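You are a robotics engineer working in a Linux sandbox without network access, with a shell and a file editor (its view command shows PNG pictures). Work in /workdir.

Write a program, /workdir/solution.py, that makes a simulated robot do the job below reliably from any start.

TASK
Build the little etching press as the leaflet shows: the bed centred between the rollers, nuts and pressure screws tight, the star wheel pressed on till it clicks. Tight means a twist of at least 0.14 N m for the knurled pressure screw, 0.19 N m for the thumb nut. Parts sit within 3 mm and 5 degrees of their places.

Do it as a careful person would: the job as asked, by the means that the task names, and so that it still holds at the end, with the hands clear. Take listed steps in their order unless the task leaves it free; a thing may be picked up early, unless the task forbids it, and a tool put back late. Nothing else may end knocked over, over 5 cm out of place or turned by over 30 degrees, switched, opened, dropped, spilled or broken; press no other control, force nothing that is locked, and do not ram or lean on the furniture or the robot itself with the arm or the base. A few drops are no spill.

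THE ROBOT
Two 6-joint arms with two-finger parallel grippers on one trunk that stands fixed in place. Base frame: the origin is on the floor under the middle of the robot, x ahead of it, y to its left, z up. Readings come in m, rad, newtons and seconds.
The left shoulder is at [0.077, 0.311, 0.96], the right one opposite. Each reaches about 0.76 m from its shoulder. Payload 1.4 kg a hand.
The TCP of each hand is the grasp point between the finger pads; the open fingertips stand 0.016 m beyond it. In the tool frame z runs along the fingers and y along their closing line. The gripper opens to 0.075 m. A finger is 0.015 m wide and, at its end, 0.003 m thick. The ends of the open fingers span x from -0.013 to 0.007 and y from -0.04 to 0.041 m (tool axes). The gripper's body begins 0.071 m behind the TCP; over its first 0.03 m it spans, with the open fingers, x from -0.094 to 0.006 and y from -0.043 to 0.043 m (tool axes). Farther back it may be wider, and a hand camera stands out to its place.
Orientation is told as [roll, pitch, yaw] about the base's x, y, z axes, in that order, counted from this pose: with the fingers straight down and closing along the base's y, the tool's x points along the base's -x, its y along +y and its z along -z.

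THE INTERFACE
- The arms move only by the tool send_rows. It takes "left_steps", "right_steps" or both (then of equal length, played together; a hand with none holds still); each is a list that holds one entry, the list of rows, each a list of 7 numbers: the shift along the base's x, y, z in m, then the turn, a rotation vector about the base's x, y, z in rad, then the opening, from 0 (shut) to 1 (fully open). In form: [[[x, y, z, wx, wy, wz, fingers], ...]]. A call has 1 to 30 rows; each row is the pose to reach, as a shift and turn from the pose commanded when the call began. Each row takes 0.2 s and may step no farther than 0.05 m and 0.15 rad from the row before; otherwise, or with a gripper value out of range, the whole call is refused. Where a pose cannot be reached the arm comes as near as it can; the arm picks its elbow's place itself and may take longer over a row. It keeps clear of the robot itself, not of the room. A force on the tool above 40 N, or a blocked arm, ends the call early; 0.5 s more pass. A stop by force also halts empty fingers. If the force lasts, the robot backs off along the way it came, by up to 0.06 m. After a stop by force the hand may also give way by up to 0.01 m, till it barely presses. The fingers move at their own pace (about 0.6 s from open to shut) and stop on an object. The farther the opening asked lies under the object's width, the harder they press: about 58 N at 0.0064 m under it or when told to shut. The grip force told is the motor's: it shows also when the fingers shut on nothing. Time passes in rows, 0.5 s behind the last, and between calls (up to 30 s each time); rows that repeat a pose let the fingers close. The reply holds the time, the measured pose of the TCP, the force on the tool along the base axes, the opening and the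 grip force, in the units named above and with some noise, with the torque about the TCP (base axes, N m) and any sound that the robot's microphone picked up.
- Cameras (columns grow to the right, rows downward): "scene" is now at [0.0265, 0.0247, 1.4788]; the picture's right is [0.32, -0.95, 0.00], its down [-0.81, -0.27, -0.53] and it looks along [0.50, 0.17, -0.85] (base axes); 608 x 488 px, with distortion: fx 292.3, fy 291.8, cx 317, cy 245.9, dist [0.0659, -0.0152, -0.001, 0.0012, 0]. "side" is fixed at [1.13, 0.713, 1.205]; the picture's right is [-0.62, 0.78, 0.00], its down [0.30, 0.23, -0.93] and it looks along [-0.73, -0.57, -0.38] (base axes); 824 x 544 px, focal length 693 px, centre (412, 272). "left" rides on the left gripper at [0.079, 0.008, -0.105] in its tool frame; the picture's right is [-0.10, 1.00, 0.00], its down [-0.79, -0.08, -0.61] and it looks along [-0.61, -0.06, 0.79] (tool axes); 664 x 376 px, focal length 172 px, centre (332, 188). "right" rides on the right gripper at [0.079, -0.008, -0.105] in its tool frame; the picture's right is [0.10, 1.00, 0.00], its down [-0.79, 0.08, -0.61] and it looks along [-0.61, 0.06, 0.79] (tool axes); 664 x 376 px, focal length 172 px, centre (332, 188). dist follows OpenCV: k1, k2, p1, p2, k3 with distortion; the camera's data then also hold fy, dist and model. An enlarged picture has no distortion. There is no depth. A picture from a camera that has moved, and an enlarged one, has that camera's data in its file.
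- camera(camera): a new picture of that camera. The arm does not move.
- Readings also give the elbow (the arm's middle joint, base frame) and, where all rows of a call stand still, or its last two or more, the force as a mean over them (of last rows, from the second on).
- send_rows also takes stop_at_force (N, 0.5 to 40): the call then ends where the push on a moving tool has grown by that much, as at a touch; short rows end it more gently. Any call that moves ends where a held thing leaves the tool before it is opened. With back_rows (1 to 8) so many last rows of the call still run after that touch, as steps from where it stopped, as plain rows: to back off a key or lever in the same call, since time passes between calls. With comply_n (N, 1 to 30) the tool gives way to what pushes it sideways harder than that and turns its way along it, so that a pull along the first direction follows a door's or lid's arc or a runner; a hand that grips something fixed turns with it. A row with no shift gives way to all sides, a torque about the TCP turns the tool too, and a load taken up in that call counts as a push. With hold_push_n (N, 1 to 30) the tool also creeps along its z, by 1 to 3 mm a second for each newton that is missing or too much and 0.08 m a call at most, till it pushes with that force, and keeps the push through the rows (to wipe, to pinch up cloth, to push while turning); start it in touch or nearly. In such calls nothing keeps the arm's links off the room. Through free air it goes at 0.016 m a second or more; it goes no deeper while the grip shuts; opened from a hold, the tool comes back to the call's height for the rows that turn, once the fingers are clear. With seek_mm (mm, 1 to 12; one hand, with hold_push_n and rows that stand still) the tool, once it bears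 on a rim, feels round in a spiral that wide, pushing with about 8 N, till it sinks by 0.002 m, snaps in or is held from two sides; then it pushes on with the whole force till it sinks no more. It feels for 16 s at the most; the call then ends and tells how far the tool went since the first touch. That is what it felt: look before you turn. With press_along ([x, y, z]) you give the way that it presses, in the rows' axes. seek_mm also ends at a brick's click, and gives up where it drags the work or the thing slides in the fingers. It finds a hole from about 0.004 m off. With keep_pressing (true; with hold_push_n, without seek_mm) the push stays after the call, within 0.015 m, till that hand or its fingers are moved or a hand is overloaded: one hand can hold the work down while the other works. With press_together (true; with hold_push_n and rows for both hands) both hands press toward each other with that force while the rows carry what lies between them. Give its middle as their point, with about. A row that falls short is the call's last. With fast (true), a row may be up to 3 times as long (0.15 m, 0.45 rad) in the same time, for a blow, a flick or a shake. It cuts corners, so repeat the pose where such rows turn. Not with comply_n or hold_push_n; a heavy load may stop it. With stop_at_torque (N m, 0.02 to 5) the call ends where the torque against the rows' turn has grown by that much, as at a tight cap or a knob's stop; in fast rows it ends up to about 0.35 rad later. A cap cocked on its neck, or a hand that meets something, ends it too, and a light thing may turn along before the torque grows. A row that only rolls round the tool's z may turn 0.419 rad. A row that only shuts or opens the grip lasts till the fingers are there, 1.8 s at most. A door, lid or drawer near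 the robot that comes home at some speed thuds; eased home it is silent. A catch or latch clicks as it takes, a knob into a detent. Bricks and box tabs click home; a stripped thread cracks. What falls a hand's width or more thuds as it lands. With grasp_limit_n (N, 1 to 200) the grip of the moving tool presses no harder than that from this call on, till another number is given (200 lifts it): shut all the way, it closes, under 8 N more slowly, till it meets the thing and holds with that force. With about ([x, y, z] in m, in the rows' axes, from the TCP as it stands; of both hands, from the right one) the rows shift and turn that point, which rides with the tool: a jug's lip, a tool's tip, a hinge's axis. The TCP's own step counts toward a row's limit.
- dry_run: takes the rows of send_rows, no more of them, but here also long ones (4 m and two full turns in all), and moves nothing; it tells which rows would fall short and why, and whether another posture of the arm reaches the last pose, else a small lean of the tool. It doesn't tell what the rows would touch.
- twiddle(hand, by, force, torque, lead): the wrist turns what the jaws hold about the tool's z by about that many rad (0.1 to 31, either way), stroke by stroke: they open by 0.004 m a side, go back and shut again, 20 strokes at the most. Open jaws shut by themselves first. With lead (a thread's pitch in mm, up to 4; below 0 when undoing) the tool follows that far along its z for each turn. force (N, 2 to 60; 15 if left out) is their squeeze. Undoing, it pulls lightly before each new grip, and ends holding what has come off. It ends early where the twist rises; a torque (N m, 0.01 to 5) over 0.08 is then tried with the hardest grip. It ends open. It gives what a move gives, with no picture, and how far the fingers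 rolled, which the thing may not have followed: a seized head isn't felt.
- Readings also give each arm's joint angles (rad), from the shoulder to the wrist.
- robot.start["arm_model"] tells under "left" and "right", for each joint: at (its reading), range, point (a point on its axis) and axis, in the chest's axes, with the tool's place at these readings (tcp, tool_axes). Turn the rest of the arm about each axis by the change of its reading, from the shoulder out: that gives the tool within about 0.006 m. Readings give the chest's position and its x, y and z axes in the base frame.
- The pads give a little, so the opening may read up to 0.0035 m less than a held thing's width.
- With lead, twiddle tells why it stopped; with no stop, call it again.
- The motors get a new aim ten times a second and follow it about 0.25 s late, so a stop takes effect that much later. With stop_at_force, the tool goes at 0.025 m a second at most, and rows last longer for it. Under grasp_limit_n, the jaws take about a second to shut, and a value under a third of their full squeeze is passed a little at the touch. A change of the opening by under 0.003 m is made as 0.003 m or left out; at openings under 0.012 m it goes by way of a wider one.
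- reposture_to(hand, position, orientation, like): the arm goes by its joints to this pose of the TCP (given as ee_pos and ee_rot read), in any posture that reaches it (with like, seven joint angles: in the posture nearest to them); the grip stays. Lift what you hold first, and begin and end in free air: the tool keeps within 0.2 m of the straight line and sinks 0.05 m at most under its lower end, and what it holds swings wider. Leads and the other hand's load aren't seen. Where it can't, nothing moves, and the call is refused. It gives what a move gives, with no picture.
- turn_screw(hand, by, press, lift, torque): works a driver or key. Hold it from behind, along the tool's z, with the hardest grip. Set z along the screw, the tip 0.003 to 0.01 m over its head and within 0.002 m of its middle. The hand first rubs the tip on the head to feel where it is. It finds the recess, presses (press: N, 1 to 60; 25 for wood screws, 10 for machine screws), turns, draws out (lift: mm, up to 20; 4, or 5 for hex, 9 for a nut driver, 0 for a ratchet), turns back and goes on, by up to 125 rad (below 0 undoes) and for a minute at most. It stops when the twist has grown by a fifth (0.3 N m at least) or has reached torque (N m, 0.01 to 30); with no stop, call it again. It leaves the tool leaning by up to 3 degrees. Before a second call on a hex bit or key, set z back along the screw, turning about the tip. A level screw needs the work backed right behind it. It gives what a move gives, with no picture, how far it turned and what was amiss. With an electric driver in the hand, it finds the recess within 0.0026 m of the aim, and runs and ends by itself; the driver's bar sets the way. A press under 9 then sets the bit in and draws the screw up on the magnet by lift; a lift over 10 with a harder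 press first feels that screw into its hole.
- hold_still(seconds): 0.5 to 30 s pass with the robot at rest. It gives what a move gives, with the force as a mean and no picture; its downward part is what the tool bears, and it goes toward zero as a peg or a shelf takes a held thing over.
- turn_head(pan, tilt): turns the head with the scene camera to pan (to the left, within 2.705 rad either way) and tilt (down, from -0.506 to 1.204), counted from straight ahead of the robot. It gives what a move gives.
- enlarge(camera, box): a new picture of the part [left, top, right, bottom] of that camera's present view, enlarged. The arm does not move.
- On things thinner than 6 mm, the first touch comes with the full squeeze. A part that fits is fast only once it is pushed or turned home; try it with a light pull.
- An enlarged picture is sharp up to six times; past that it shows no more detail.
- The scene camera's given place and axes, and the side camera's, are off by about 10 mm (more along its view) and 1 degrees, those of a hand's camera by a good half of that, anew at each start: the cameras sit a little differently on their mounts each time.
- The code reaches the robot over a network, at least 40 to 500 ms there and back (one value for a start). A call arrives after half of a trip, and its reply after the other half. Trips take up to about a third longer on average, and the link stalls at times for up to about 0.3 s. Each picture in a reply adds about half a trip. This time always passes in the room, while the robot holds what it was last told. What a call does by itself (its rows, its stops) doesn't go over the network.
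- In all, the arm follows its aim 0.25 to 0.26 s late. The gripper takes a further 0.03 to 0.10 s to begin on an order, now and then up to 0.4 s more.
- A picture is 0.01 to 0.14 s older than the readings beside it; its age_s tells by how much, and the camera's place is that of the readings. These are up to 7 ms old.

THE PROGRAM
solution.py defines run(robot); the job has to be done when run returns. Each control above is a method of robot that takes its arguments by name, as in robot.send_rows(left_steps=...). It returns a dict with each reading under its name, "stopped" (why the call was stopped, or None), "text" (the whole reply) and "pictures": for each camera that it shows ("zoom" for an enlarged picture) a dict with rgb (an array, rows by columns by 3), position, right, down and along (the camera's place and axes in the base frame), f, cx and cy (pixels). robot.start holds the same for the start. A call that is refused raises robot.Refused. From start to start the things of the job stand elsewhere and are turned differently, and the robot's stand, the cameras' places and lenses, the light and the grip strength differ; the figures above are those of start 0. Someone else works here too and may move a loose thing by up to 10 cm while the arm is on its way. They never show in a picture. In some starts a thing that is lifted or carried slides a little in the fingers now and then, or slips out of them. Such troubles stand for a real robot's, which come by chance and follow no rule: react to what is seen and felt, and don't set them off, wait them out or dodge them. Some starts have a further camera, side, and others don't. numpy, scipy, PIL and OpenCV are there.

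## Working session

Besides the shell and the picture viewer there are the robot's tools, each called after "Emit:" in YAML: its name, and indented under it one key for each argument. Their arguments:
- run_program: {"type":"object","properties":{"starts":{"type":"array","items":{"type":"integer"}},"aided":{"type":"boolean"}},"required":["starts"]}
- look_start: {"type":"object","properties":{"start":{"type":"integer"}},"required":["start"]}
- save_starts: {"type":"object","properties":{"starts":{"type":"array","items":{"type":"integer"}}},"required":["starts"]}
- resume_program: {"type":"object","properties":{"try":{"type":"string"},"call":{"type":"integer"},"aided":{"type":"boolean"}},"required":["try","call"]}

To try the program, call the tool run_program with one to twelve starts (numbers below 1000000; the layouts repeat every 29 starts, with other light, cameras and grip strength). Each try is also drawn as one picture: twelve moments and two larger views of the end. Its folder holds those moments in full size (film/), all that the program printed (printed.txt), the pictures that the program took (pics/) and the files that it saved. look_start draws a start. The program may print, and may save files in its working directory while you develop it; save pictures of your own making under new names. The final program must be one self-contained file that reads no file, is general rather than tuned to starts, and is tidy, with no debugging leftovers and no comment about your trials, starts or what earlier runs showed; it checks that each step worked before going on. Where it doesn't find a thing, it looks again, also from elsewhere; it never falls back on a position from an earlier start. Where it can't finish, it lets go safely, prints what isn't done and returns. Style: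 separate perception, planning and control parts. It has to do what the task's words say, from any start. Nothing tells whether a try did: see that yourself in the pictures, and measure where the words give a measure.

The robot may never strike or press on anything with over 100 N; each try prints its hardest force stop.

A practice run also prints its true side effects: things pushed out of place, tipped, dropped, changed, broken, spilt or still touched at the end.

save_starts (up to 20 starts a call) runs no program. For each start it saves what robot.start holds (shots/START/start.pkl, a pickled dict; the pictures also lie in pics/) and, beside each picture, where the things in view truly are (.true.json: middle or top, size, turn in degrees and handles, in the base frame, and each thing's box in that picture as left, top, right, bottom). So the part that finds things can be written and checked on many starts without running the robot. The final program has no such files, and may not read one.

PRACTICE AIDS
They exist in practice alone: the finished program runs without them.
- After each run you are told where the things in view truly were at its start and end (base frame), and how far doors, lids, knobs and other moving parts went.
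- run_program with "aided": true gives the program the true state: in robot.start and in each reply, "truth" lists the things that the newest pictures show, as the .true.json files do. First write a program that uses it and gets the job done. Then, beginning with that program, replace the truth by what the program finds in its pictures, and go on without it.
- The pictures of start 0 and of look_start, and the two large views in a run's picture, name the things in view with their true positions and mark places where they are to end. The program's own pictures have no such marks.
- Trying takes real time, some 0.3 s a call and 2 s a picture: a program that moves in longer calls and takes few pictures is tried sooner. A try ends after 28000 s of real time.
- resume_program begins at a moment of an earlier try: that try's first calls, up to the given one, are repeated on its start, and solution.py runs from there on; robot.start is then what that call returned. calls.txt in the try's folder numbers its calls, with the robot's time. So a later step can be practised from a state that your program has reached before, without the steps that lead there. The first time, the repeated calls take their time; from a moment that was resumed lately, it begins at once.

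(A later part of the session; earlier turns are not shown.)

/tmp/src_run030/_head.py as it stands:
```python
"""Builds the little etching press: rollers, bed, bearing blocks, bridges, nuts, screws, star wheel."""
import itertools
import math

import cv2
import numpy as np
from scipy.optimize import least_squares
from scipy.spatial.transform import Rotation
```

```bash
cd /workdir; ls; ls src dev; wc -l src/*; cat solution.py; cat dev/flags.txt; cat dev/resume.txt
```

```text
dev
pics
runs
shots
solution.py
src
start0
dev:
__pycache__
core.py
ed.py
entered.pkl
exp.py
f1.py
f2.py
flags.txt
h1.py
h2.py
h3.py
harness.py
kin0.py
kin_data.pkl
layouts.py
lg.sh
lib0.py
m1.py
m10.py
m11.py
m12.py
m2.py
m3.py
m4.py
m5.py
m6.py
m7.py
m8.py
m9.py
mont.py
n1.py
n2.py
n3.py
n4.py
n5.py
off.py
ov.py
ovm.py
p1.py
p10.py
p2.py
p3.py
p4.py
p5.py
p6.py
p7.py
p8.py
p9.py
pfit.py
plot.py
q1.py
q2.py
r1.py
resume.txt
shapes_p.py
show.py
st.py
stub.py
t1.py
t10.py
t11.py
t2.py
t3.py
t4.py
t5.py
t6.py
t7.py
t8.py
t9.py
top.py
v
vis.py

src:
_head.py
a_geometry.py
b_mesh.py
c_parts.py
d_edges.py
e_calibration.py
f_bench.py
g_eyes.py
h_room.py
i_plans.py
k_arm.py
l_worker.py
m_threads.py
n_wheel.py
o_job.py
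     9 src/_head.py
   218 src/a_geometry.py
   106 src/b_mesh.py
   220 src/c_parts.py
   184 src/d_edges.py
    75 src/e_calibration.py
   142 src/f_bench.py
   311 src/g_eyes.py
   138 src/h_room.py
   336 src/i_plans.py
   156 src/k_arm.py
   326 src/l_worker.py
   221 src/m_threads.py
   108 src/n_wheel.py
   138 src/o_job.py
  2688 total
import sys; sys.path.insert(0,'/workdir/dev')
import harness
def run(robot): harness.main(robot)
released
/workdir/runs/035_start0/state_8.pkl
```

```bash
cd /workdir; cat src/_head.py src/a_geometry.py src/b_mesh.py src/c_parts.py
```

```text
"""Builds the little etching press: rollers, bed, bearing blocks, bridges, nuts, screws, star wheel."""
import contextlib
import itertools
import math

import cv2
import numpy as np
from scipy.optimize import least_squares
from scipy.spatial.transform import Rotation
# ======================================================================================
# Geometry: rigid transforms and the kinematics of the arms
# ======================================================================================
HANDS = ("left", "right")
EX, EY, EZ = np.eye(3)
FINGERS_DOWN = np.diag([-1.0, 1.0, -1.0])
DEG = math.pi / 180


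def unit(v):
    return np.asarray(v, float) / (np.linalg.norm(v) + 1e-12)


def norm(v):
    return float(np.linalg.norm(v))


def wrap(angle, period=2 * math.pi):
    return (angle + period / 2) % period - period / 2


def rot(vector):
    return cv2.Rodrigues(np.array(vector, float))[0]


def rotvec(matrix):
    return Rotation.from_matrix(matrix[:3, :3]).as_rotvec()


def axis_turn(axis, angle):
    """Rotation about the axis 0, 1 or 2; like most of what follows it also takes arrays."""
    angle = np.asarray(angle, float)
    i, j = (axis + 1) % 3, (axis + 2) % 3
    m = np.zeros(angle.shape + (3, 3))
    m[..., axis, axis] = 1
    m[..., i, i] = m[..., j, j] = np.cos(angle)
    m[..., j, i] = np.sin(angle)
    m[..., i, j] = -m[..., j, i]
    return m


def rot_x(angle):
    return axis_turn(0, angle)


def rot_y(angle):
    return axis_turn(1, angle)


def rot_z(angle):
    return axis_turn(2, angle)


def pose(rotation=np.eye(3), position=(0, 0, 0)):
    m = np.zeros(np.broadcast_shapes(np.shape(rotation)[:-2], np.shape(position)[:-1]) + (4, 4))
    m[..., :3, :3], m[..., :3, 3], m[..., 3, 3] = rotation, position, 1
    return m


def shift(x=0.0, y=0.0, z=0.0):
    return pose(position=(x, y, z))


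def moved(m, vector):
    return pose(m[..., :3, :3], m[..., :3, 3] + vector)


def flat_pose(x, y, z, yaw):
    return pose(rot_z(yaw), (x, y, z))


def yaw_of(m):
    return np.arctan2(m[..., 1, 0], m[..., 0, 0])


def inverse(m):
    back = np.swapaxes(m[..., :3, :3], -1, -2)
    return pose(back, -(back @ m[..., :3, 3:])[..., 0])


def apply(m, points):
    if m.ndim > 2:
        return points @ np.swapaxes(m[..., :3, :3], -1, -2) + m[..., None, :3, 3]
    return np.asarray(points, float) @ m[:3, :3].T + m[:3, 3]


def twist_pose(x):
    """The pose made of a shift x[:3] and a rotation vector x[3:]."""
    return pose(rot(x[3:6]), x[:3])


def pose_twist(m):
    return np.r_[m[:3, 3], rotvec(m)]


def adjoint(m):
    """Carries twists from the frame m into the frame that m is given in."""
    r = m[:3, :3]
    return np.block([[r, np.cross(m[:3, 3], r.T).T], [np.zeros((3, 3)), r]])


def between(a, b, shares):
    """Poses on the straight way from a to b."""
    turn = rotvec(b[:3, :3] @ a[:3, :3].T)
    return np.array([pose(rot(s * turn) @ a[:3, :3], a[:3, 3] + s * (b[:3, 3] - a[:3, 3])) for s in shares])


def apart(a, b):
    """The distance and the angle between poses."""
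    cosine = ((a[..., :3, :3] * b[..., :3, :3]).sum((-1, -2)) - 1) / 2
    return np.linalg.norm(a[..., :3, 3] - b[..., :3, 3], axis=-1), np.arccos(np.clip(cosine, -1, 1))


def turned_about(m, point, vector):
    r = rot(vector)
    return pose(r @ m[:3, :3], point + r @ (m[:3, 3] - point))


def angle_between(a, b):
    return math.acos(float(np.clip(unit(a) @ unit(b), -1, 1)))


def turn_onto(a, b):
    """The shortest rotation vector that takes the direction a to b."""
    return unit(np.cross(a, b)) * angle_between(a, b)


JOINT_LOW = np.array([-2.58, -1.536, 0.36, -1.536, 0.035, -2.059])
JOINT_HIGH = np.array([3.02, 2.059, 3.054, 1.536, 3.107, 2.059])
UPPER_ARM, FOREARM, WRIST_DROP = 0.264, (0.245, 0.06), 0.074
TOOL_OFFSET, TOOL_LENGTH = 0.044, 0.1663
STRAIGHT_ELBOW = math.atan2(FOREARM[1], FOREARM[0])


def side_of(hand):
    return 1 if hand == "left" else -1


def shoulder_of(hand):
    return np.array([0.06, 0.3 * side_of(hand), 0.96])


def link_poses(hand, q):
    """Frames of the six joints, from the shoulder out, and of the tool."""
    s, h, q = side_of(hand), math.pi / 2, np.moveaxis(q, -1, 0)
    steps = (pose(rot_z(-s * q[0]), shoulder_of(hand)), pose(rot_y(q[1]), (0.02, 0, 0)),
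             pose(rot_y(q[2] - h), (0, 0, UPPER_ARM)), pose(rot_y(q[3] - h), (FOREARM[0], 0, FOREARM[1])),
             pose(rot_x(s * (q[4] - h)), (0, 0, -WRIST_DROP)), pose(rot_z(s * q[5])),
             pose(FINGERS_DOWN, (-TOOL_OFFSET, 0, -TOOL_LENGTH)))
    return list(itertools.accumulate(steps, np.matmul))


def tool_pose(hand, q):
    return link_poses(hand, q)[-1]


def joint_angles(hand, m):
    """Inverse kinematics with the elbow up. Beyond the arm's length the elbow's angle is under straight."""
    s = side_of(hand)
    wrist = m[..., :3, 3] - TOOL_OFFSET * m[..., :3, 0] - TOOL_LENGTH * m[..., :3, 2] - shoulder_of(hand)
    bearing = np.arctan2(wrist[..., 1], wrist[..., 0])
    local = rot_z(-bearing) @ m[..., :3, :3] @ FINGERS_DOWN
    pitch = np.arctan2(local[..., 0, 2], local[..., 2, 2])
    lean = -np.arcsin(np.clip(local[..., 1, 2], -1, 1))
    roll = yaw_of(rot_x(-lean) @ rot_y(-pitch) @ local)
    r = np.hypot(wrist[..., 0], wrist[..., 1]) - 0.02 + WRIST_DROP * np.sin(pitch)
    z = wrist[..., 2] + WRIST_DROP * np.cos(pitch)
    fore = math.hypot(*FOREARM)
    cosine = (r * r + z * z - UPPER_ARM ** 2 - fore ** 2) / (2 * UPPER_ARM * fore)
    bend = np.arccos(np.clip(cosine, -1, 1)) - np.maximum(cosine - 1, 0)
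    q2 = np.arctan2(r, z) - np.arctan2(fore * np.sin(bend), UPPER_ARM + fore * np.cos(bend))
    q3 = bend + STRAIGHT_ELBOW
    return np.stack([-s * bearing, q2, q3, wrap(pitch - q2 - q3 + math.pi), s * lean + math.pi / 2, s * roll], -1)


def joint_margin(q):
    """How far, in rad, the joints are from their limits and the elbow from nearly straight."""
    return np.minimum(q - JOINT_LOW, JOINT_HIGH - q).min(-1)


def within_limits(q):
    """The postures with all joints in their ranges; an elbow that is too straight bends without the hand dipping."""
    short = np.maximum(JOINT_LOW[2] - q[..., 2:3], 0)
    return np.clip(q + short * [0, -0.49, 1, -0.51, 0, 0], JOINT_LOW, JOINT_HIGH)


class Chain:
    """An arm as it truly is: its joints stand off their readings, and its foot off its place."""

    def __init__(self, hand, offsets=np.zeros(6), foot=np.zeros(6)):
        self.hand, self.offsets, self.shoulder = hand, offsets, shoulder_of(hand)
        self.base = shift(*self.shoulder) @ twist_pose(foot) @ shift(*-self.shoulder)

    def links(self, q):
        return [self.base @ m for m in link_poses(self.hand, q + self.offsets)]

    def tool(self, q):
        return self.base @ tool_pose(self.hand, q + self.offsets)

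    def joints(self, tool):
        return joint_angles(self.hand, inverse(self.base) @ tool) - self.offsets

    def margin(self, q):
        return np.minimum(joint_margin(q), joint_margin(q + self.offsets))

    def bearing(self, point):
        return math.atan2(point[1] - self.shoulder[1], point[0] - self.shoulder[0])

    def jacobian(self, q, point):
        """How a point, given in the tool's frame, shifts and how the tool turns with each joint."""
        s, links = side_of(self.hand), self.links(q)
        axes = np.array([link[:3, :3] @ axis for link, axis in zip(links, (-s * EZ, EY, EY, EY, s * EX, s * EZ))])
        levers = apply(links[-1], point) - [link[:3, 3] for link in links[:6]]
        return np.c_[np.cross(axes, levers), axes].T


def read_pose(reply, hand):
    return pose(Rotation.from_euler("xyz", reply[hand + "_ee_rot"]).as_matrix() @ FINGERS_DOWN, reply[hand + "_ee_pos"])
# ======================================================================================
# Perception: solid shapes as meshes
# ======================================================================================
class Mesh:
    """Triangles, to tell what hides what, and edges with the normals of their two faces."""
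    FIELDS = ("corners", "normals", "signs", "ends", "sides", "sharp")

    def __init__(self, *arrays):
        self.corners, self.normals, self.signs, self.ends, self.sides, self.sharp = arrays

    def at(self, m):
        r = m[:3, :3].T
        return Mesh(apply(m, self.corners), self.normals @ r, self.signs, apply(m, self.ends),
                    self.sides @ r, self.sharp)

    def softened(self):
        """Of the two edges of a fine bevel, only that at the upright wall shows."""
        walled = np.abs(self.sides[:, :, 2]).min(1) < 0.3
        return Mesh(self.corners, self.normals, self.signs, self.ends, self.sides, self.sharp & walled)

    def without_edges(self):
        return Mesh(self.corners, self.normals, self.signs, self.ends[:0], self.sides[:0], self.sharp[:0])


def join(*meshes):
    return Mesh(*(np.concatenate([getattr(m, f) for m in meshes]) for f in Mesh.FIELDS))


def loft(rings, hole=False, crease=35):
    """The solid (or hole) through counter-clockwise rings of points, listed from the bottom up."""
    rings = np.asarray(rings, float)
    after = np.roll(rings, -1, axis=1)
    a, b, c, d = rings[:-1], after[:-1], after[1:], rings[1:]
    walls = np.cross(c - a, d - b)
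    walls /= np.linalg.norm(walls, axis=2, keepdims=True) + 1e-15
    if hole:
        walls = -walls
    count = rings.shape[1]
    corners = [np.stack([a, b, c], 2).reshape(-1, 3, 3), np.stack([a, c, d], 2).reshape(-1, 3, 3)]
    normals = [walls.reshape(-1, 3)] * 2
    signs = [np.ones(2 * len(normals[0]))]
    caps = []
    for k, way in ((0, -1), (-1, 1)):
        centre = np.tile(rings[k].mean(0), (count, 1))
        fan = np.cross(rings[k] - centre, after[k] - centre)
        up = unit(fan.sum(0))
        caps.append(np.tile(way * up, (1, count, 1)))
        corners.append(np.stack([centre, rings[k], after[k]], 1))
        normals.append(caps[-1][0])
        signs.append(np.sign(fan @ up) * (-1 if hole else 1))
    faces = np.concatenate([caps[0], walls, caps[1]])
    ends = np.concatenate([np.stack([rings, after], 2), np.stack([a, d], 2)]).reshape(-1, 2, 3)
    sides = np.concatenate([np.stack([faces[:-1], faces[1:]], 2),
                            np.stack([np.roll(walls, 1, axis=1), walls], 2)]).reshape(-1, 2, 3)
    sharp = (sides[:, 0] * sides[:, 1]).sum(1) < math.cos(crease * DEG)
    return Mesh(np.concatenate(corners), np.concatenate(normals), np.concatenate(signs), ends, sides, sharp)


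def inset(outline, by):
    outline = np.asarray(outline, float)
    along = np.roll(outline, -1, axis=0) - outline
    inward = np.c_[-along[:, 1], along[:, 0]] / np.linalg.norm(along, axis=1, keepdims=True)
    before = np.roll(inward, 1, axis=0)
    return outline + by * (inward + before) / (1 + (inward * before).sum(1, keepdims=True))


def prism(outline, low, high, bevel=0.0, hole=False):
    """A counter-clockwise outline drawn out along z, with bevelled rims. Sizes are in mm."""
    by = -bevel if hole else bevel
    layers = [(by, low), (0, low + bevel), (0, high - bevel), (by, high)] if bevel else [(0, low), (0, high)]
    return loft([np.c_[inset(outline, i), np.full(len(outline), z)] / 1000 for i, z in layers], hole)


def arc(x, y, radius, first, last, steps):
    angles = np.linspace(first, last, steps + 1) * DEG
    return [(x + radius * math.cos(a), y + radius * math.sin(a)) for a in angles]


def rectangle(half_x, half_y, radius=0.0, steps=3):
    signs = ((1, 1), (-1, 1), (-1, -1), (1, -1))
    if not radius:
        return [(i * half_x, j * half_y) for i, j in signs]
    return [p for k, (i, j) in enumerate(signs)
            for p in arc(i * (half_x - radius), j * (half_y - radius), radius, 90 * k, 90 * k + 90, steps)]


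def lathe(profile, sides=24, hole=False):
    """The (radius, z) profile turned about z. Sizes are in mm."""
    angles = np.arange(sides) * 2 * math.pi / sides
    grow = 2 / (1 + math.cos(math.pi / sides))
    return loft([np.c_[grow * r * np.cos(angles), grow * r * np.sin(angles), np.full(sides, z)] / 1000
                 for r, z in profile], hole)


def ball(radius):
    return lathe([(radius * math.cos(a), radius * math.sin(a)) for a in np.linspace(-80, 80, 8) * DEG], 14)


def mm(x=0.0, y=0.0, z=0.0):
    return shift(x / 1000, y / 1000, z / 1000)


Z_TO_Y = pose(rot_x(-math.pi / 2))
Z_TO_X = pose(rot_y(math.pi / 2))
UPRIGHT = pose(rot_x(math.pi / 2))
HALF_TURN = pose(rot_z(math.pi))
# ======================================================================================
# The kit and the gripper: shapes for seeing, solids for planning. Sizes are in mm.
# ======================================================================================
def stand_mesh():
    side = [(80, 14.5), (80, 23.5), (66, 33.6), (57.2, 51), (54.1, 79), (54.1, 149.9), (9.4, 149.9), (6.4, 146.9)]
    side += arc(0, 71.3, 6.4, 0, -60, 2)
    plate = prism(side + [(0, 64.9)] + [(-x, z) for x, z in side[::-1]], -7, 7, 0.9)
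    window = prism(arc(30, 117.6, 11.1, 0, 180, 5) + arc(30, 71.5, 11.1, 180, 360, 5), -7, 7, 0.9, hole=True)
    stud = lathe([(2.85, 149.9), (2.85, 168.6), (1.9, 170.2)], 12)
    post = lathe([(4.8, 14.5), (4.8, 82.4)], 12)
    half = join(join(plate, window, window.at(mm(-60))).at(mm(0, 59) @ UPRIGHT), stud.at(mm(44, 59)),
                stud.at(mm(-44, 59)), prism(rectangle(6, 46.2, 1.5, 1), 82.4, 88.9).at(mm(84)),
                post.at(mm(84, 34)), post.at(mm(84, -34)))
    return join(half, half.at(HALF_TURN), prism(rectangle(112, 66, 6.7), 2.5, 14.5, 1.1))


def roller_mesh(end):
    return lathe([(5, -end), (5.8, 0.8 - end), (5.8, -50.1), (7.8, -50.1), (7.8, -45), (18, -45), (18, 45), (7.8, 45),
                  (7.8, 50.1), (5.8, 50.1), (5.8, 65.2), (5, 66)], 28).at(Z_TO_Y)


def bed_mesh():
    handle = prism(rectangle(5, 25, 1.5, 1), 5, 21.7, 1).at(mm(104))
    return join(prism(rectangle(110, 50.5, 3), 0, 5), handle, handle.at(HALF_TURN))


def block_mesh():
    side = [(4.75, 0), (6.05, 1.25), (6.05, 26.75), (4.75, 28)]
    web = prism(side + [(-x, z) for x, z in side[::-1]], -7.5, 7.5).at(UPRIGHT)
    flange = prism(rectangle(13, 2), 3.1, 25, 0.75).at(mm(0, 9.5))
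    return join(web, flange, flange.at(HALF_TURN))


def bridge_mesh():
    hole = lathe([(3.42, 0), (3.42, 11.55), (3.87, 12)], 14, hole=True)
    return join(prism(rectangle(55, 10.95, 4), 0, 12, 0.55), hole.at(mm(44)), hole.at(mm(-44)),
                lathe([(9.4, 12), (9.4, 15.5), (8.9, 16)], 20),
                lathe([(4.05, 12), (4.05, 15.55), (4.5, 16)], 16, hole=True)).softened()


def nut_mesh():
    return join(lathe([(7.44, 0), (7.44, 5.05), (12.95, 5.05), (12.95, 14.72), (12.67, 15)], 28),
                lathe([(3.4, 0), (3.4, 14.6), (3.8, 15)], 14, hole=True)).softened()


def screw_mesh():
    return lathe([(3, 0), (4, 1), (4, 19.4), (7.6, 19.4), (7.6, 22), (4, 22), (4, 38.3), (14.8, 38.3), (14.8, 51)], 28)


def wheel_mesh():
    spoke = join(lathe([(3.5, 12), (3.5, 50.5)], 12).at(Z_TO_X), ball(7.75).at(mm(54.5))).at(mm(0, 0, 7.5))
    return join(lathe([(13, 0.5), (13, 25), (11, 27)], 24), *(spoke.at(m) for m in turns(4)))


def cradle_mesh():
    top = [(70, 14), (50, 14), (38, 2), (26, 14)]
    rail = prism([(70, 0)] + top + [(-x, z) for x, z in top[::-1]] + [(-70, 0)], -5, 5).at(mm(0, 36) @ UPRIGHT)
    return join(rail, rail.at(HALF_TURN), prism(rectangle(10, 31), 0, 6))


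def fingers_mesh(width):
    stations = ((-61.5, -90.4, 21.6), (-52.6, -88.4, 20.7), (-46.6, -70.9, 18.9), (-38.6, -52.4, 16),
                (-28.6, -44.2, 12.4), (-18.6, -35.8, 8.7), (-8.6, -27.3, 5.9), (1.4, -18.8, 4.9),
                (11.9, -6.1, 3.6), (13.4, -3.7, 2.6))
    halves = []
    for way in (1, -1):
        rings = []
        for z, back, thickness in stations:
            front, inner = 5.6 + 0.0143 * (13.4 - z), 500 * width - 0.2 + 0.05 * (13.4 - z)
            ring = [(front, inner + thickness), (back, inner + thickness), (back, inner), (front, inner)]
            rings.append([(x / 1000, way * y / 1000, z / 1000) for x, y in ring[::way]])
        halves.append(loft(rings))
    both = join(*halves)
    low = both.ends[:, :, 2].min(1) > -0.055
    return Mesh(both.corners, both.normals, both.signs, both.ends[low], both.sides[low], both.sharp[low] & False)


def gripper_screen(width):
    return join(fingers_mesh(width), prism(rectangle(50, 45), -140, -62).at(mm(-44))).without_edges()


def turns(count, axis=2):
    return pose(axis_turn(axis, np.arange(count) * 2 * math.pi / count))


def box(x, y, z, radius=0.0, frame=np.eye(4)):
    """A solid from the ranges of its core along x, y, z, grown by radius across z."""
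    spans = np.array([x, y, z], float) / 1000
    return frame @ shift(*spans.mean(1)), np.ptp(spans, axis=1) / 2, radius / 1000


def rod(radius, low, high, frame=np.eye(4)):
    return box((0, 0), (0, 0), (low, high), radius, frame)


def both_ways(*solids):
    return [(m @ frame, half, radius) for frame, half, radius in solids for m in turns(2)]


PINCH, NAIL = np.array([0.001, 0.0, 0.007]), np.array([0.004, 0.0, 0.0145])


def pinches(points, yaws, tilts, by=PINCH):
    """Tool poses that bring a place between the fingertips to the points (mm) at the angles given (degrees)."""
    yaw, tilt = (a.ravel() * DEG for a in np.meshgrid(yaws, tilts, indexing="ij"))
    axes = rot_z(yaw) @ rot_y(-tilt) @ FINGERS_DOWN
    return np.concatenate([pose(axes, np.array(point) / 1000 - axes @ by) for point in points])


class Rest:
    """A way for a part to lie on the table, with the point spot of it over the place.

    turn: from upright, in degrees. yaws: those worth trying. lift: by what bears it, in mm."""

    def __init__(self, mesh, spot, turn, yaws, lift=0):
        self.turn, self.yaws, self.lift = np.array(turn) * DEG, np.array(yaws) * DEG, lift / 1000
        self.axes = rot(self.turn)
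        x, y, z = self.axes @ spot
        self.at = pose(self.axes, (-x, -y, self.lift - (mesh.corners @ self.axes[2]).min()))
        self.height = z + self.at[2, 3]

    def poses(self, place, yaws=None):
        return [flat_pose(*place, yaw) @ self.at for yaw in (self.yaws if yaws is None else yaws)]

    def levelled(self, at):
        """The nearest pose in which the part lies exactly this way."""
        yaw = yaw_of(at[:3, :3] @ self.axes.T) if len(self.yaws) > 1 else 0
        return pose(rot_z(yaw) @ self.axes, at[:3, 3])


class Kind:
    """What is known of a sort of part.

    patch: the colour, the least and the most area (mm2) and the height (mm) of the patch that gives it away.
    alike: the turns that leave it the same. axis: the one that it is round about.
    grasps: the tool poses that hold it, at the opening width. rests: how it is laid out, and how else it may lie."""

    def __init__(self, name, count, mesh, solids, rests, patch=(None, 0, 0, 0), alike=turns(2), axis=None, grasps=None,
                 width=0):
        self.name, self.count, self.mesh, self.solids, self.patch = name, count, mesh, solids, patch[:3]
        self.alike, self.axis, self.grasps, self.width, self.spot = alike, axis, grasps, width / 1000, patch[3] / 1000 * EZ
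        self.rests = [Rest(mesh, self.spot, *rest) for rest in rests]
        self.on_table = next((rest for rest in self.rests if not rest.lift), None)
        corners = mesh.corners.reshape(-1, 3)
        self.bounds = np.array(list(itertools.product(*zip(corners.min(0), corners.max(0)))))
        self.middle = self.bounds.mean(0)
        self.radius = float(np.linalg.norm(corners - self.middle, axis=1).max())

    def nearest(self, at, near):
        """The pose that looks the same as at and is turned least from near."""
        if self.axis is None or self is WHEEL:
            return at
        spin = rotvec(at[:3, :3].T @ near[:3, :3])[self.axis]
        return at @ pose(axis_turn(self.axis, spin))

    def squared(self, grip):
        """The pose in the tool's frame in which both pads lie flat against the part, if grip is near it."""
        if self.axis is None:
            across, centres = grip[:3, :3] @ self.grasps[0][:3, 1], apply(self.alike @ self.grasps[0], PINCH[None])[:, 0]
        else:
            across, centres = EY - grip[1, self.axis] * grip[:3, self.axis], np.zeros((1, 3))
        turn = turn_onto(across * np.sign(across[1]), EY)
        flat = turned_about(grip, PINCH, turn)
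        off = min(apply(flat, centres)[:, 1], key=abs)
        return moved(flat, -off * EY) if norm(turn) < min(0.12, 0.004 / self.radius) and abs(off) < 0.004 else grip


def upright(period=1, step=1, lift=0):
    return (0, 0, 0), range(0, period, step), lift


def tipped(degrees, axis=EY, period=360):
    return degrees * axis, range(0, period, 15)


TILTS, STEEP_TILTS, ALL_ROUND = np.arange(-10, 51, 5), np.arange(-10, 61, 5), np.arange(-180, 180, 7.5)
ROLLER_GRASPS = pinches([(0, y, 3) for y in range(-16, 17, 4)], (90, -90), np.arange(15, 41, 5))
STAND = Kind("stand", 1, stand_mesh(), both_ways(
    box((-54, 54), (52, 66), (0, 150)), box((-80, 80), (52, 66), (0, 34)), box((78, 90), (-46, 46), (0, 89)),
    rod(5, 150, 172, mm(44, 59)), rod(5, 150, 172, mm(-44, 59))) + [box((-112, 112), (-66, 66), (0, 15))],
    [upright(180, 10, lift=2.5)], ("green", 9000, 50000, 50))
DRIVE_ROLLER = Kind("long drive roller", 1, roller_mesh(90.3), [rod(18, -45, 45, Z_TO_Y), rod(6, -90, 66, Z_TO_Y)],
                    [upright(360, 10, lift=7), upright(360, 10)], ("steel", 500, 3500, 8), turns(48, 1), 1,
                    ROLLER_GRASPS, 36)
PRESSURE_ROLLER = Kind("short pressure roller", 1, roller_mesh(66), [rod(18, -45, 45, Z_TO_Y), rod(6, -66, 66, Z_TO_Y)],
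                       [upright(180, 10, lift=7), upright(180, 10)], ("steel", 500, 3500, 8),
                       np.concatenate([turns(48, 1), HALF_TURN @ turns(48, 1)]), 1, ROLLER_GRASPS, 36)
BED = Kind("bed", 1, bed_mesh(), [box((-110, 110), (-50, 50), (0, 5))] + both_ways(box((99, 109), (-25, 25), (0, 22))),
           [upright(180, 6)], ("brown", 7000, 30000, 5), grasps=pinches([(-104, 0, 19)], (90, -90), TILTS), width=10)
BLOCK = Kind("bearing block", 2, block_mesh(), [box((-13, 13), (-11.5, 11.5), (0, 28))],
             [upright(180, 15), tipped(21.5), tipped(90, period=180), tipped(90, EX, 180)], ("brass", 120, 1600, 14),
             grasps=pinches([(0, 0, 24.5)], (0,), TILTS), width=23)
BRIDGE = Kind("bridge", 2, bridge_mesh(), [box((-51, 51), (-7, 7), (0, 11), 4), rod(9.5, 0, 16)],
              [upright(180, 10), tipped(90, EX), tipped(179, EX, 180)], ("red", 500, 4000, 9),
              grasps=pinches([(x, 0, 11.5) for x in (0, -22, -44)], (0,), TILTS[:-1]), width=22)
NUT = Kind("thumb nut", 4, nut_mesh(), [rod(13, 5, 15), rod(7.6, 0, 5)],
           [upright(), tipped(42.5), tipped(90), tipped(179, period=1)], ("brass", 120, 1600, 10), turns(36), 2,
           pinches([(0, 0, 11)], (0,), STEEP_TILTS), 26)
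SCREW = Kind("pressure screw", 2, screw_mesh(), [rod(14.7, 39, 51), rod(4, 0, 39), rod(8, 17, 21)],
             [upright(lift=2), tipped(74), tipped(90), tipped(179, period=1)], ("black", 200, 1400, 45), turns(36), 2,
             pinches([(0, 0, 45)], (0,), np.arange(-10, 76, 5)), 29)
WHEEL = Kind("star wheel", 1, wheel_mesh(), [rod(13, 0, 27)] + both_ways(
    rod(3.5, 0, 50, mm(0, 0, 7.5) @ Z_TO_X), rod(3.5, 0, 50, mm(0, 0, 7.5) @ Z_TO_Y),
    rod(7.7, 0, 15.5, mm(54.5)), rod(7.7, 0, 15.5, mm(0, 54.5))), [upright(90, 8)], ("green", 250, 1400, 16), turns(36), 2,
    pinches([(0, 0, 24)], (0,), TILTS), 26)
HOLDER = Kind("screw holder", 1, prism(rectangle(52, 22, 3.5, 2), 0, 19.5), [box((-52, 52), (-22, 22), (0, 20))],
              [upright(180, 10)])
CRADLE = Kind("roller cradle", 1, cradle_mesh(),
              both_ways(box((-70, 70), (31, 41), (0, 14))) + [box((-10, 10), (-31, 31), (0, 6))], [upright(180, 10)])
MAKESHIFT_GRASPS = {
    BLOCK: (pinches([(0, 0, 20)], range(0, 180, 10), (0, 15, 30, 40, 45, 50, 55)), 0.048),
    BRIDGE: (np.concatenate([pinches([(0, 0, 12)], range(0, 180, 6), (0, 15, 30, 40, 45, 50, 54), NAIL),
                             pinches([(-48, 0, 3)], range(-24, 25, 8), (30, 40, 45, 50), NAIL)]), 0.04)}
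FALLEN_GRASPS = {
    BLOCK: (pinches([(0, 0, 14)], (0, 90), ALL_ROUND), 0.044),
    BRIDGE: (np.concatenate([pinches([(-22, 0, 4)], (0,), ALL_ROUND),
                             mm(-22, 0, 6) @ UPRIGHT @ pinches([(0, 0, 0)], (0, 180), ALL_ROUND)]), 0.036),
    NUT: (pinches([(0, 0, 9)], (0,), ALL_ROUND, (PINCH + NAIL) / 2), 0.042),
    SCREW: (pinches([(0, 0, 44)], (0,), ALL_ROUND, (PINCH + NAIL) / 2), 0.045)}
PARTS = (DRIVE_ROLLER, PRESSURE_ROLLER, BED, BLOCK, BRIDGE, NUT, SCREW, WHEEL)
```

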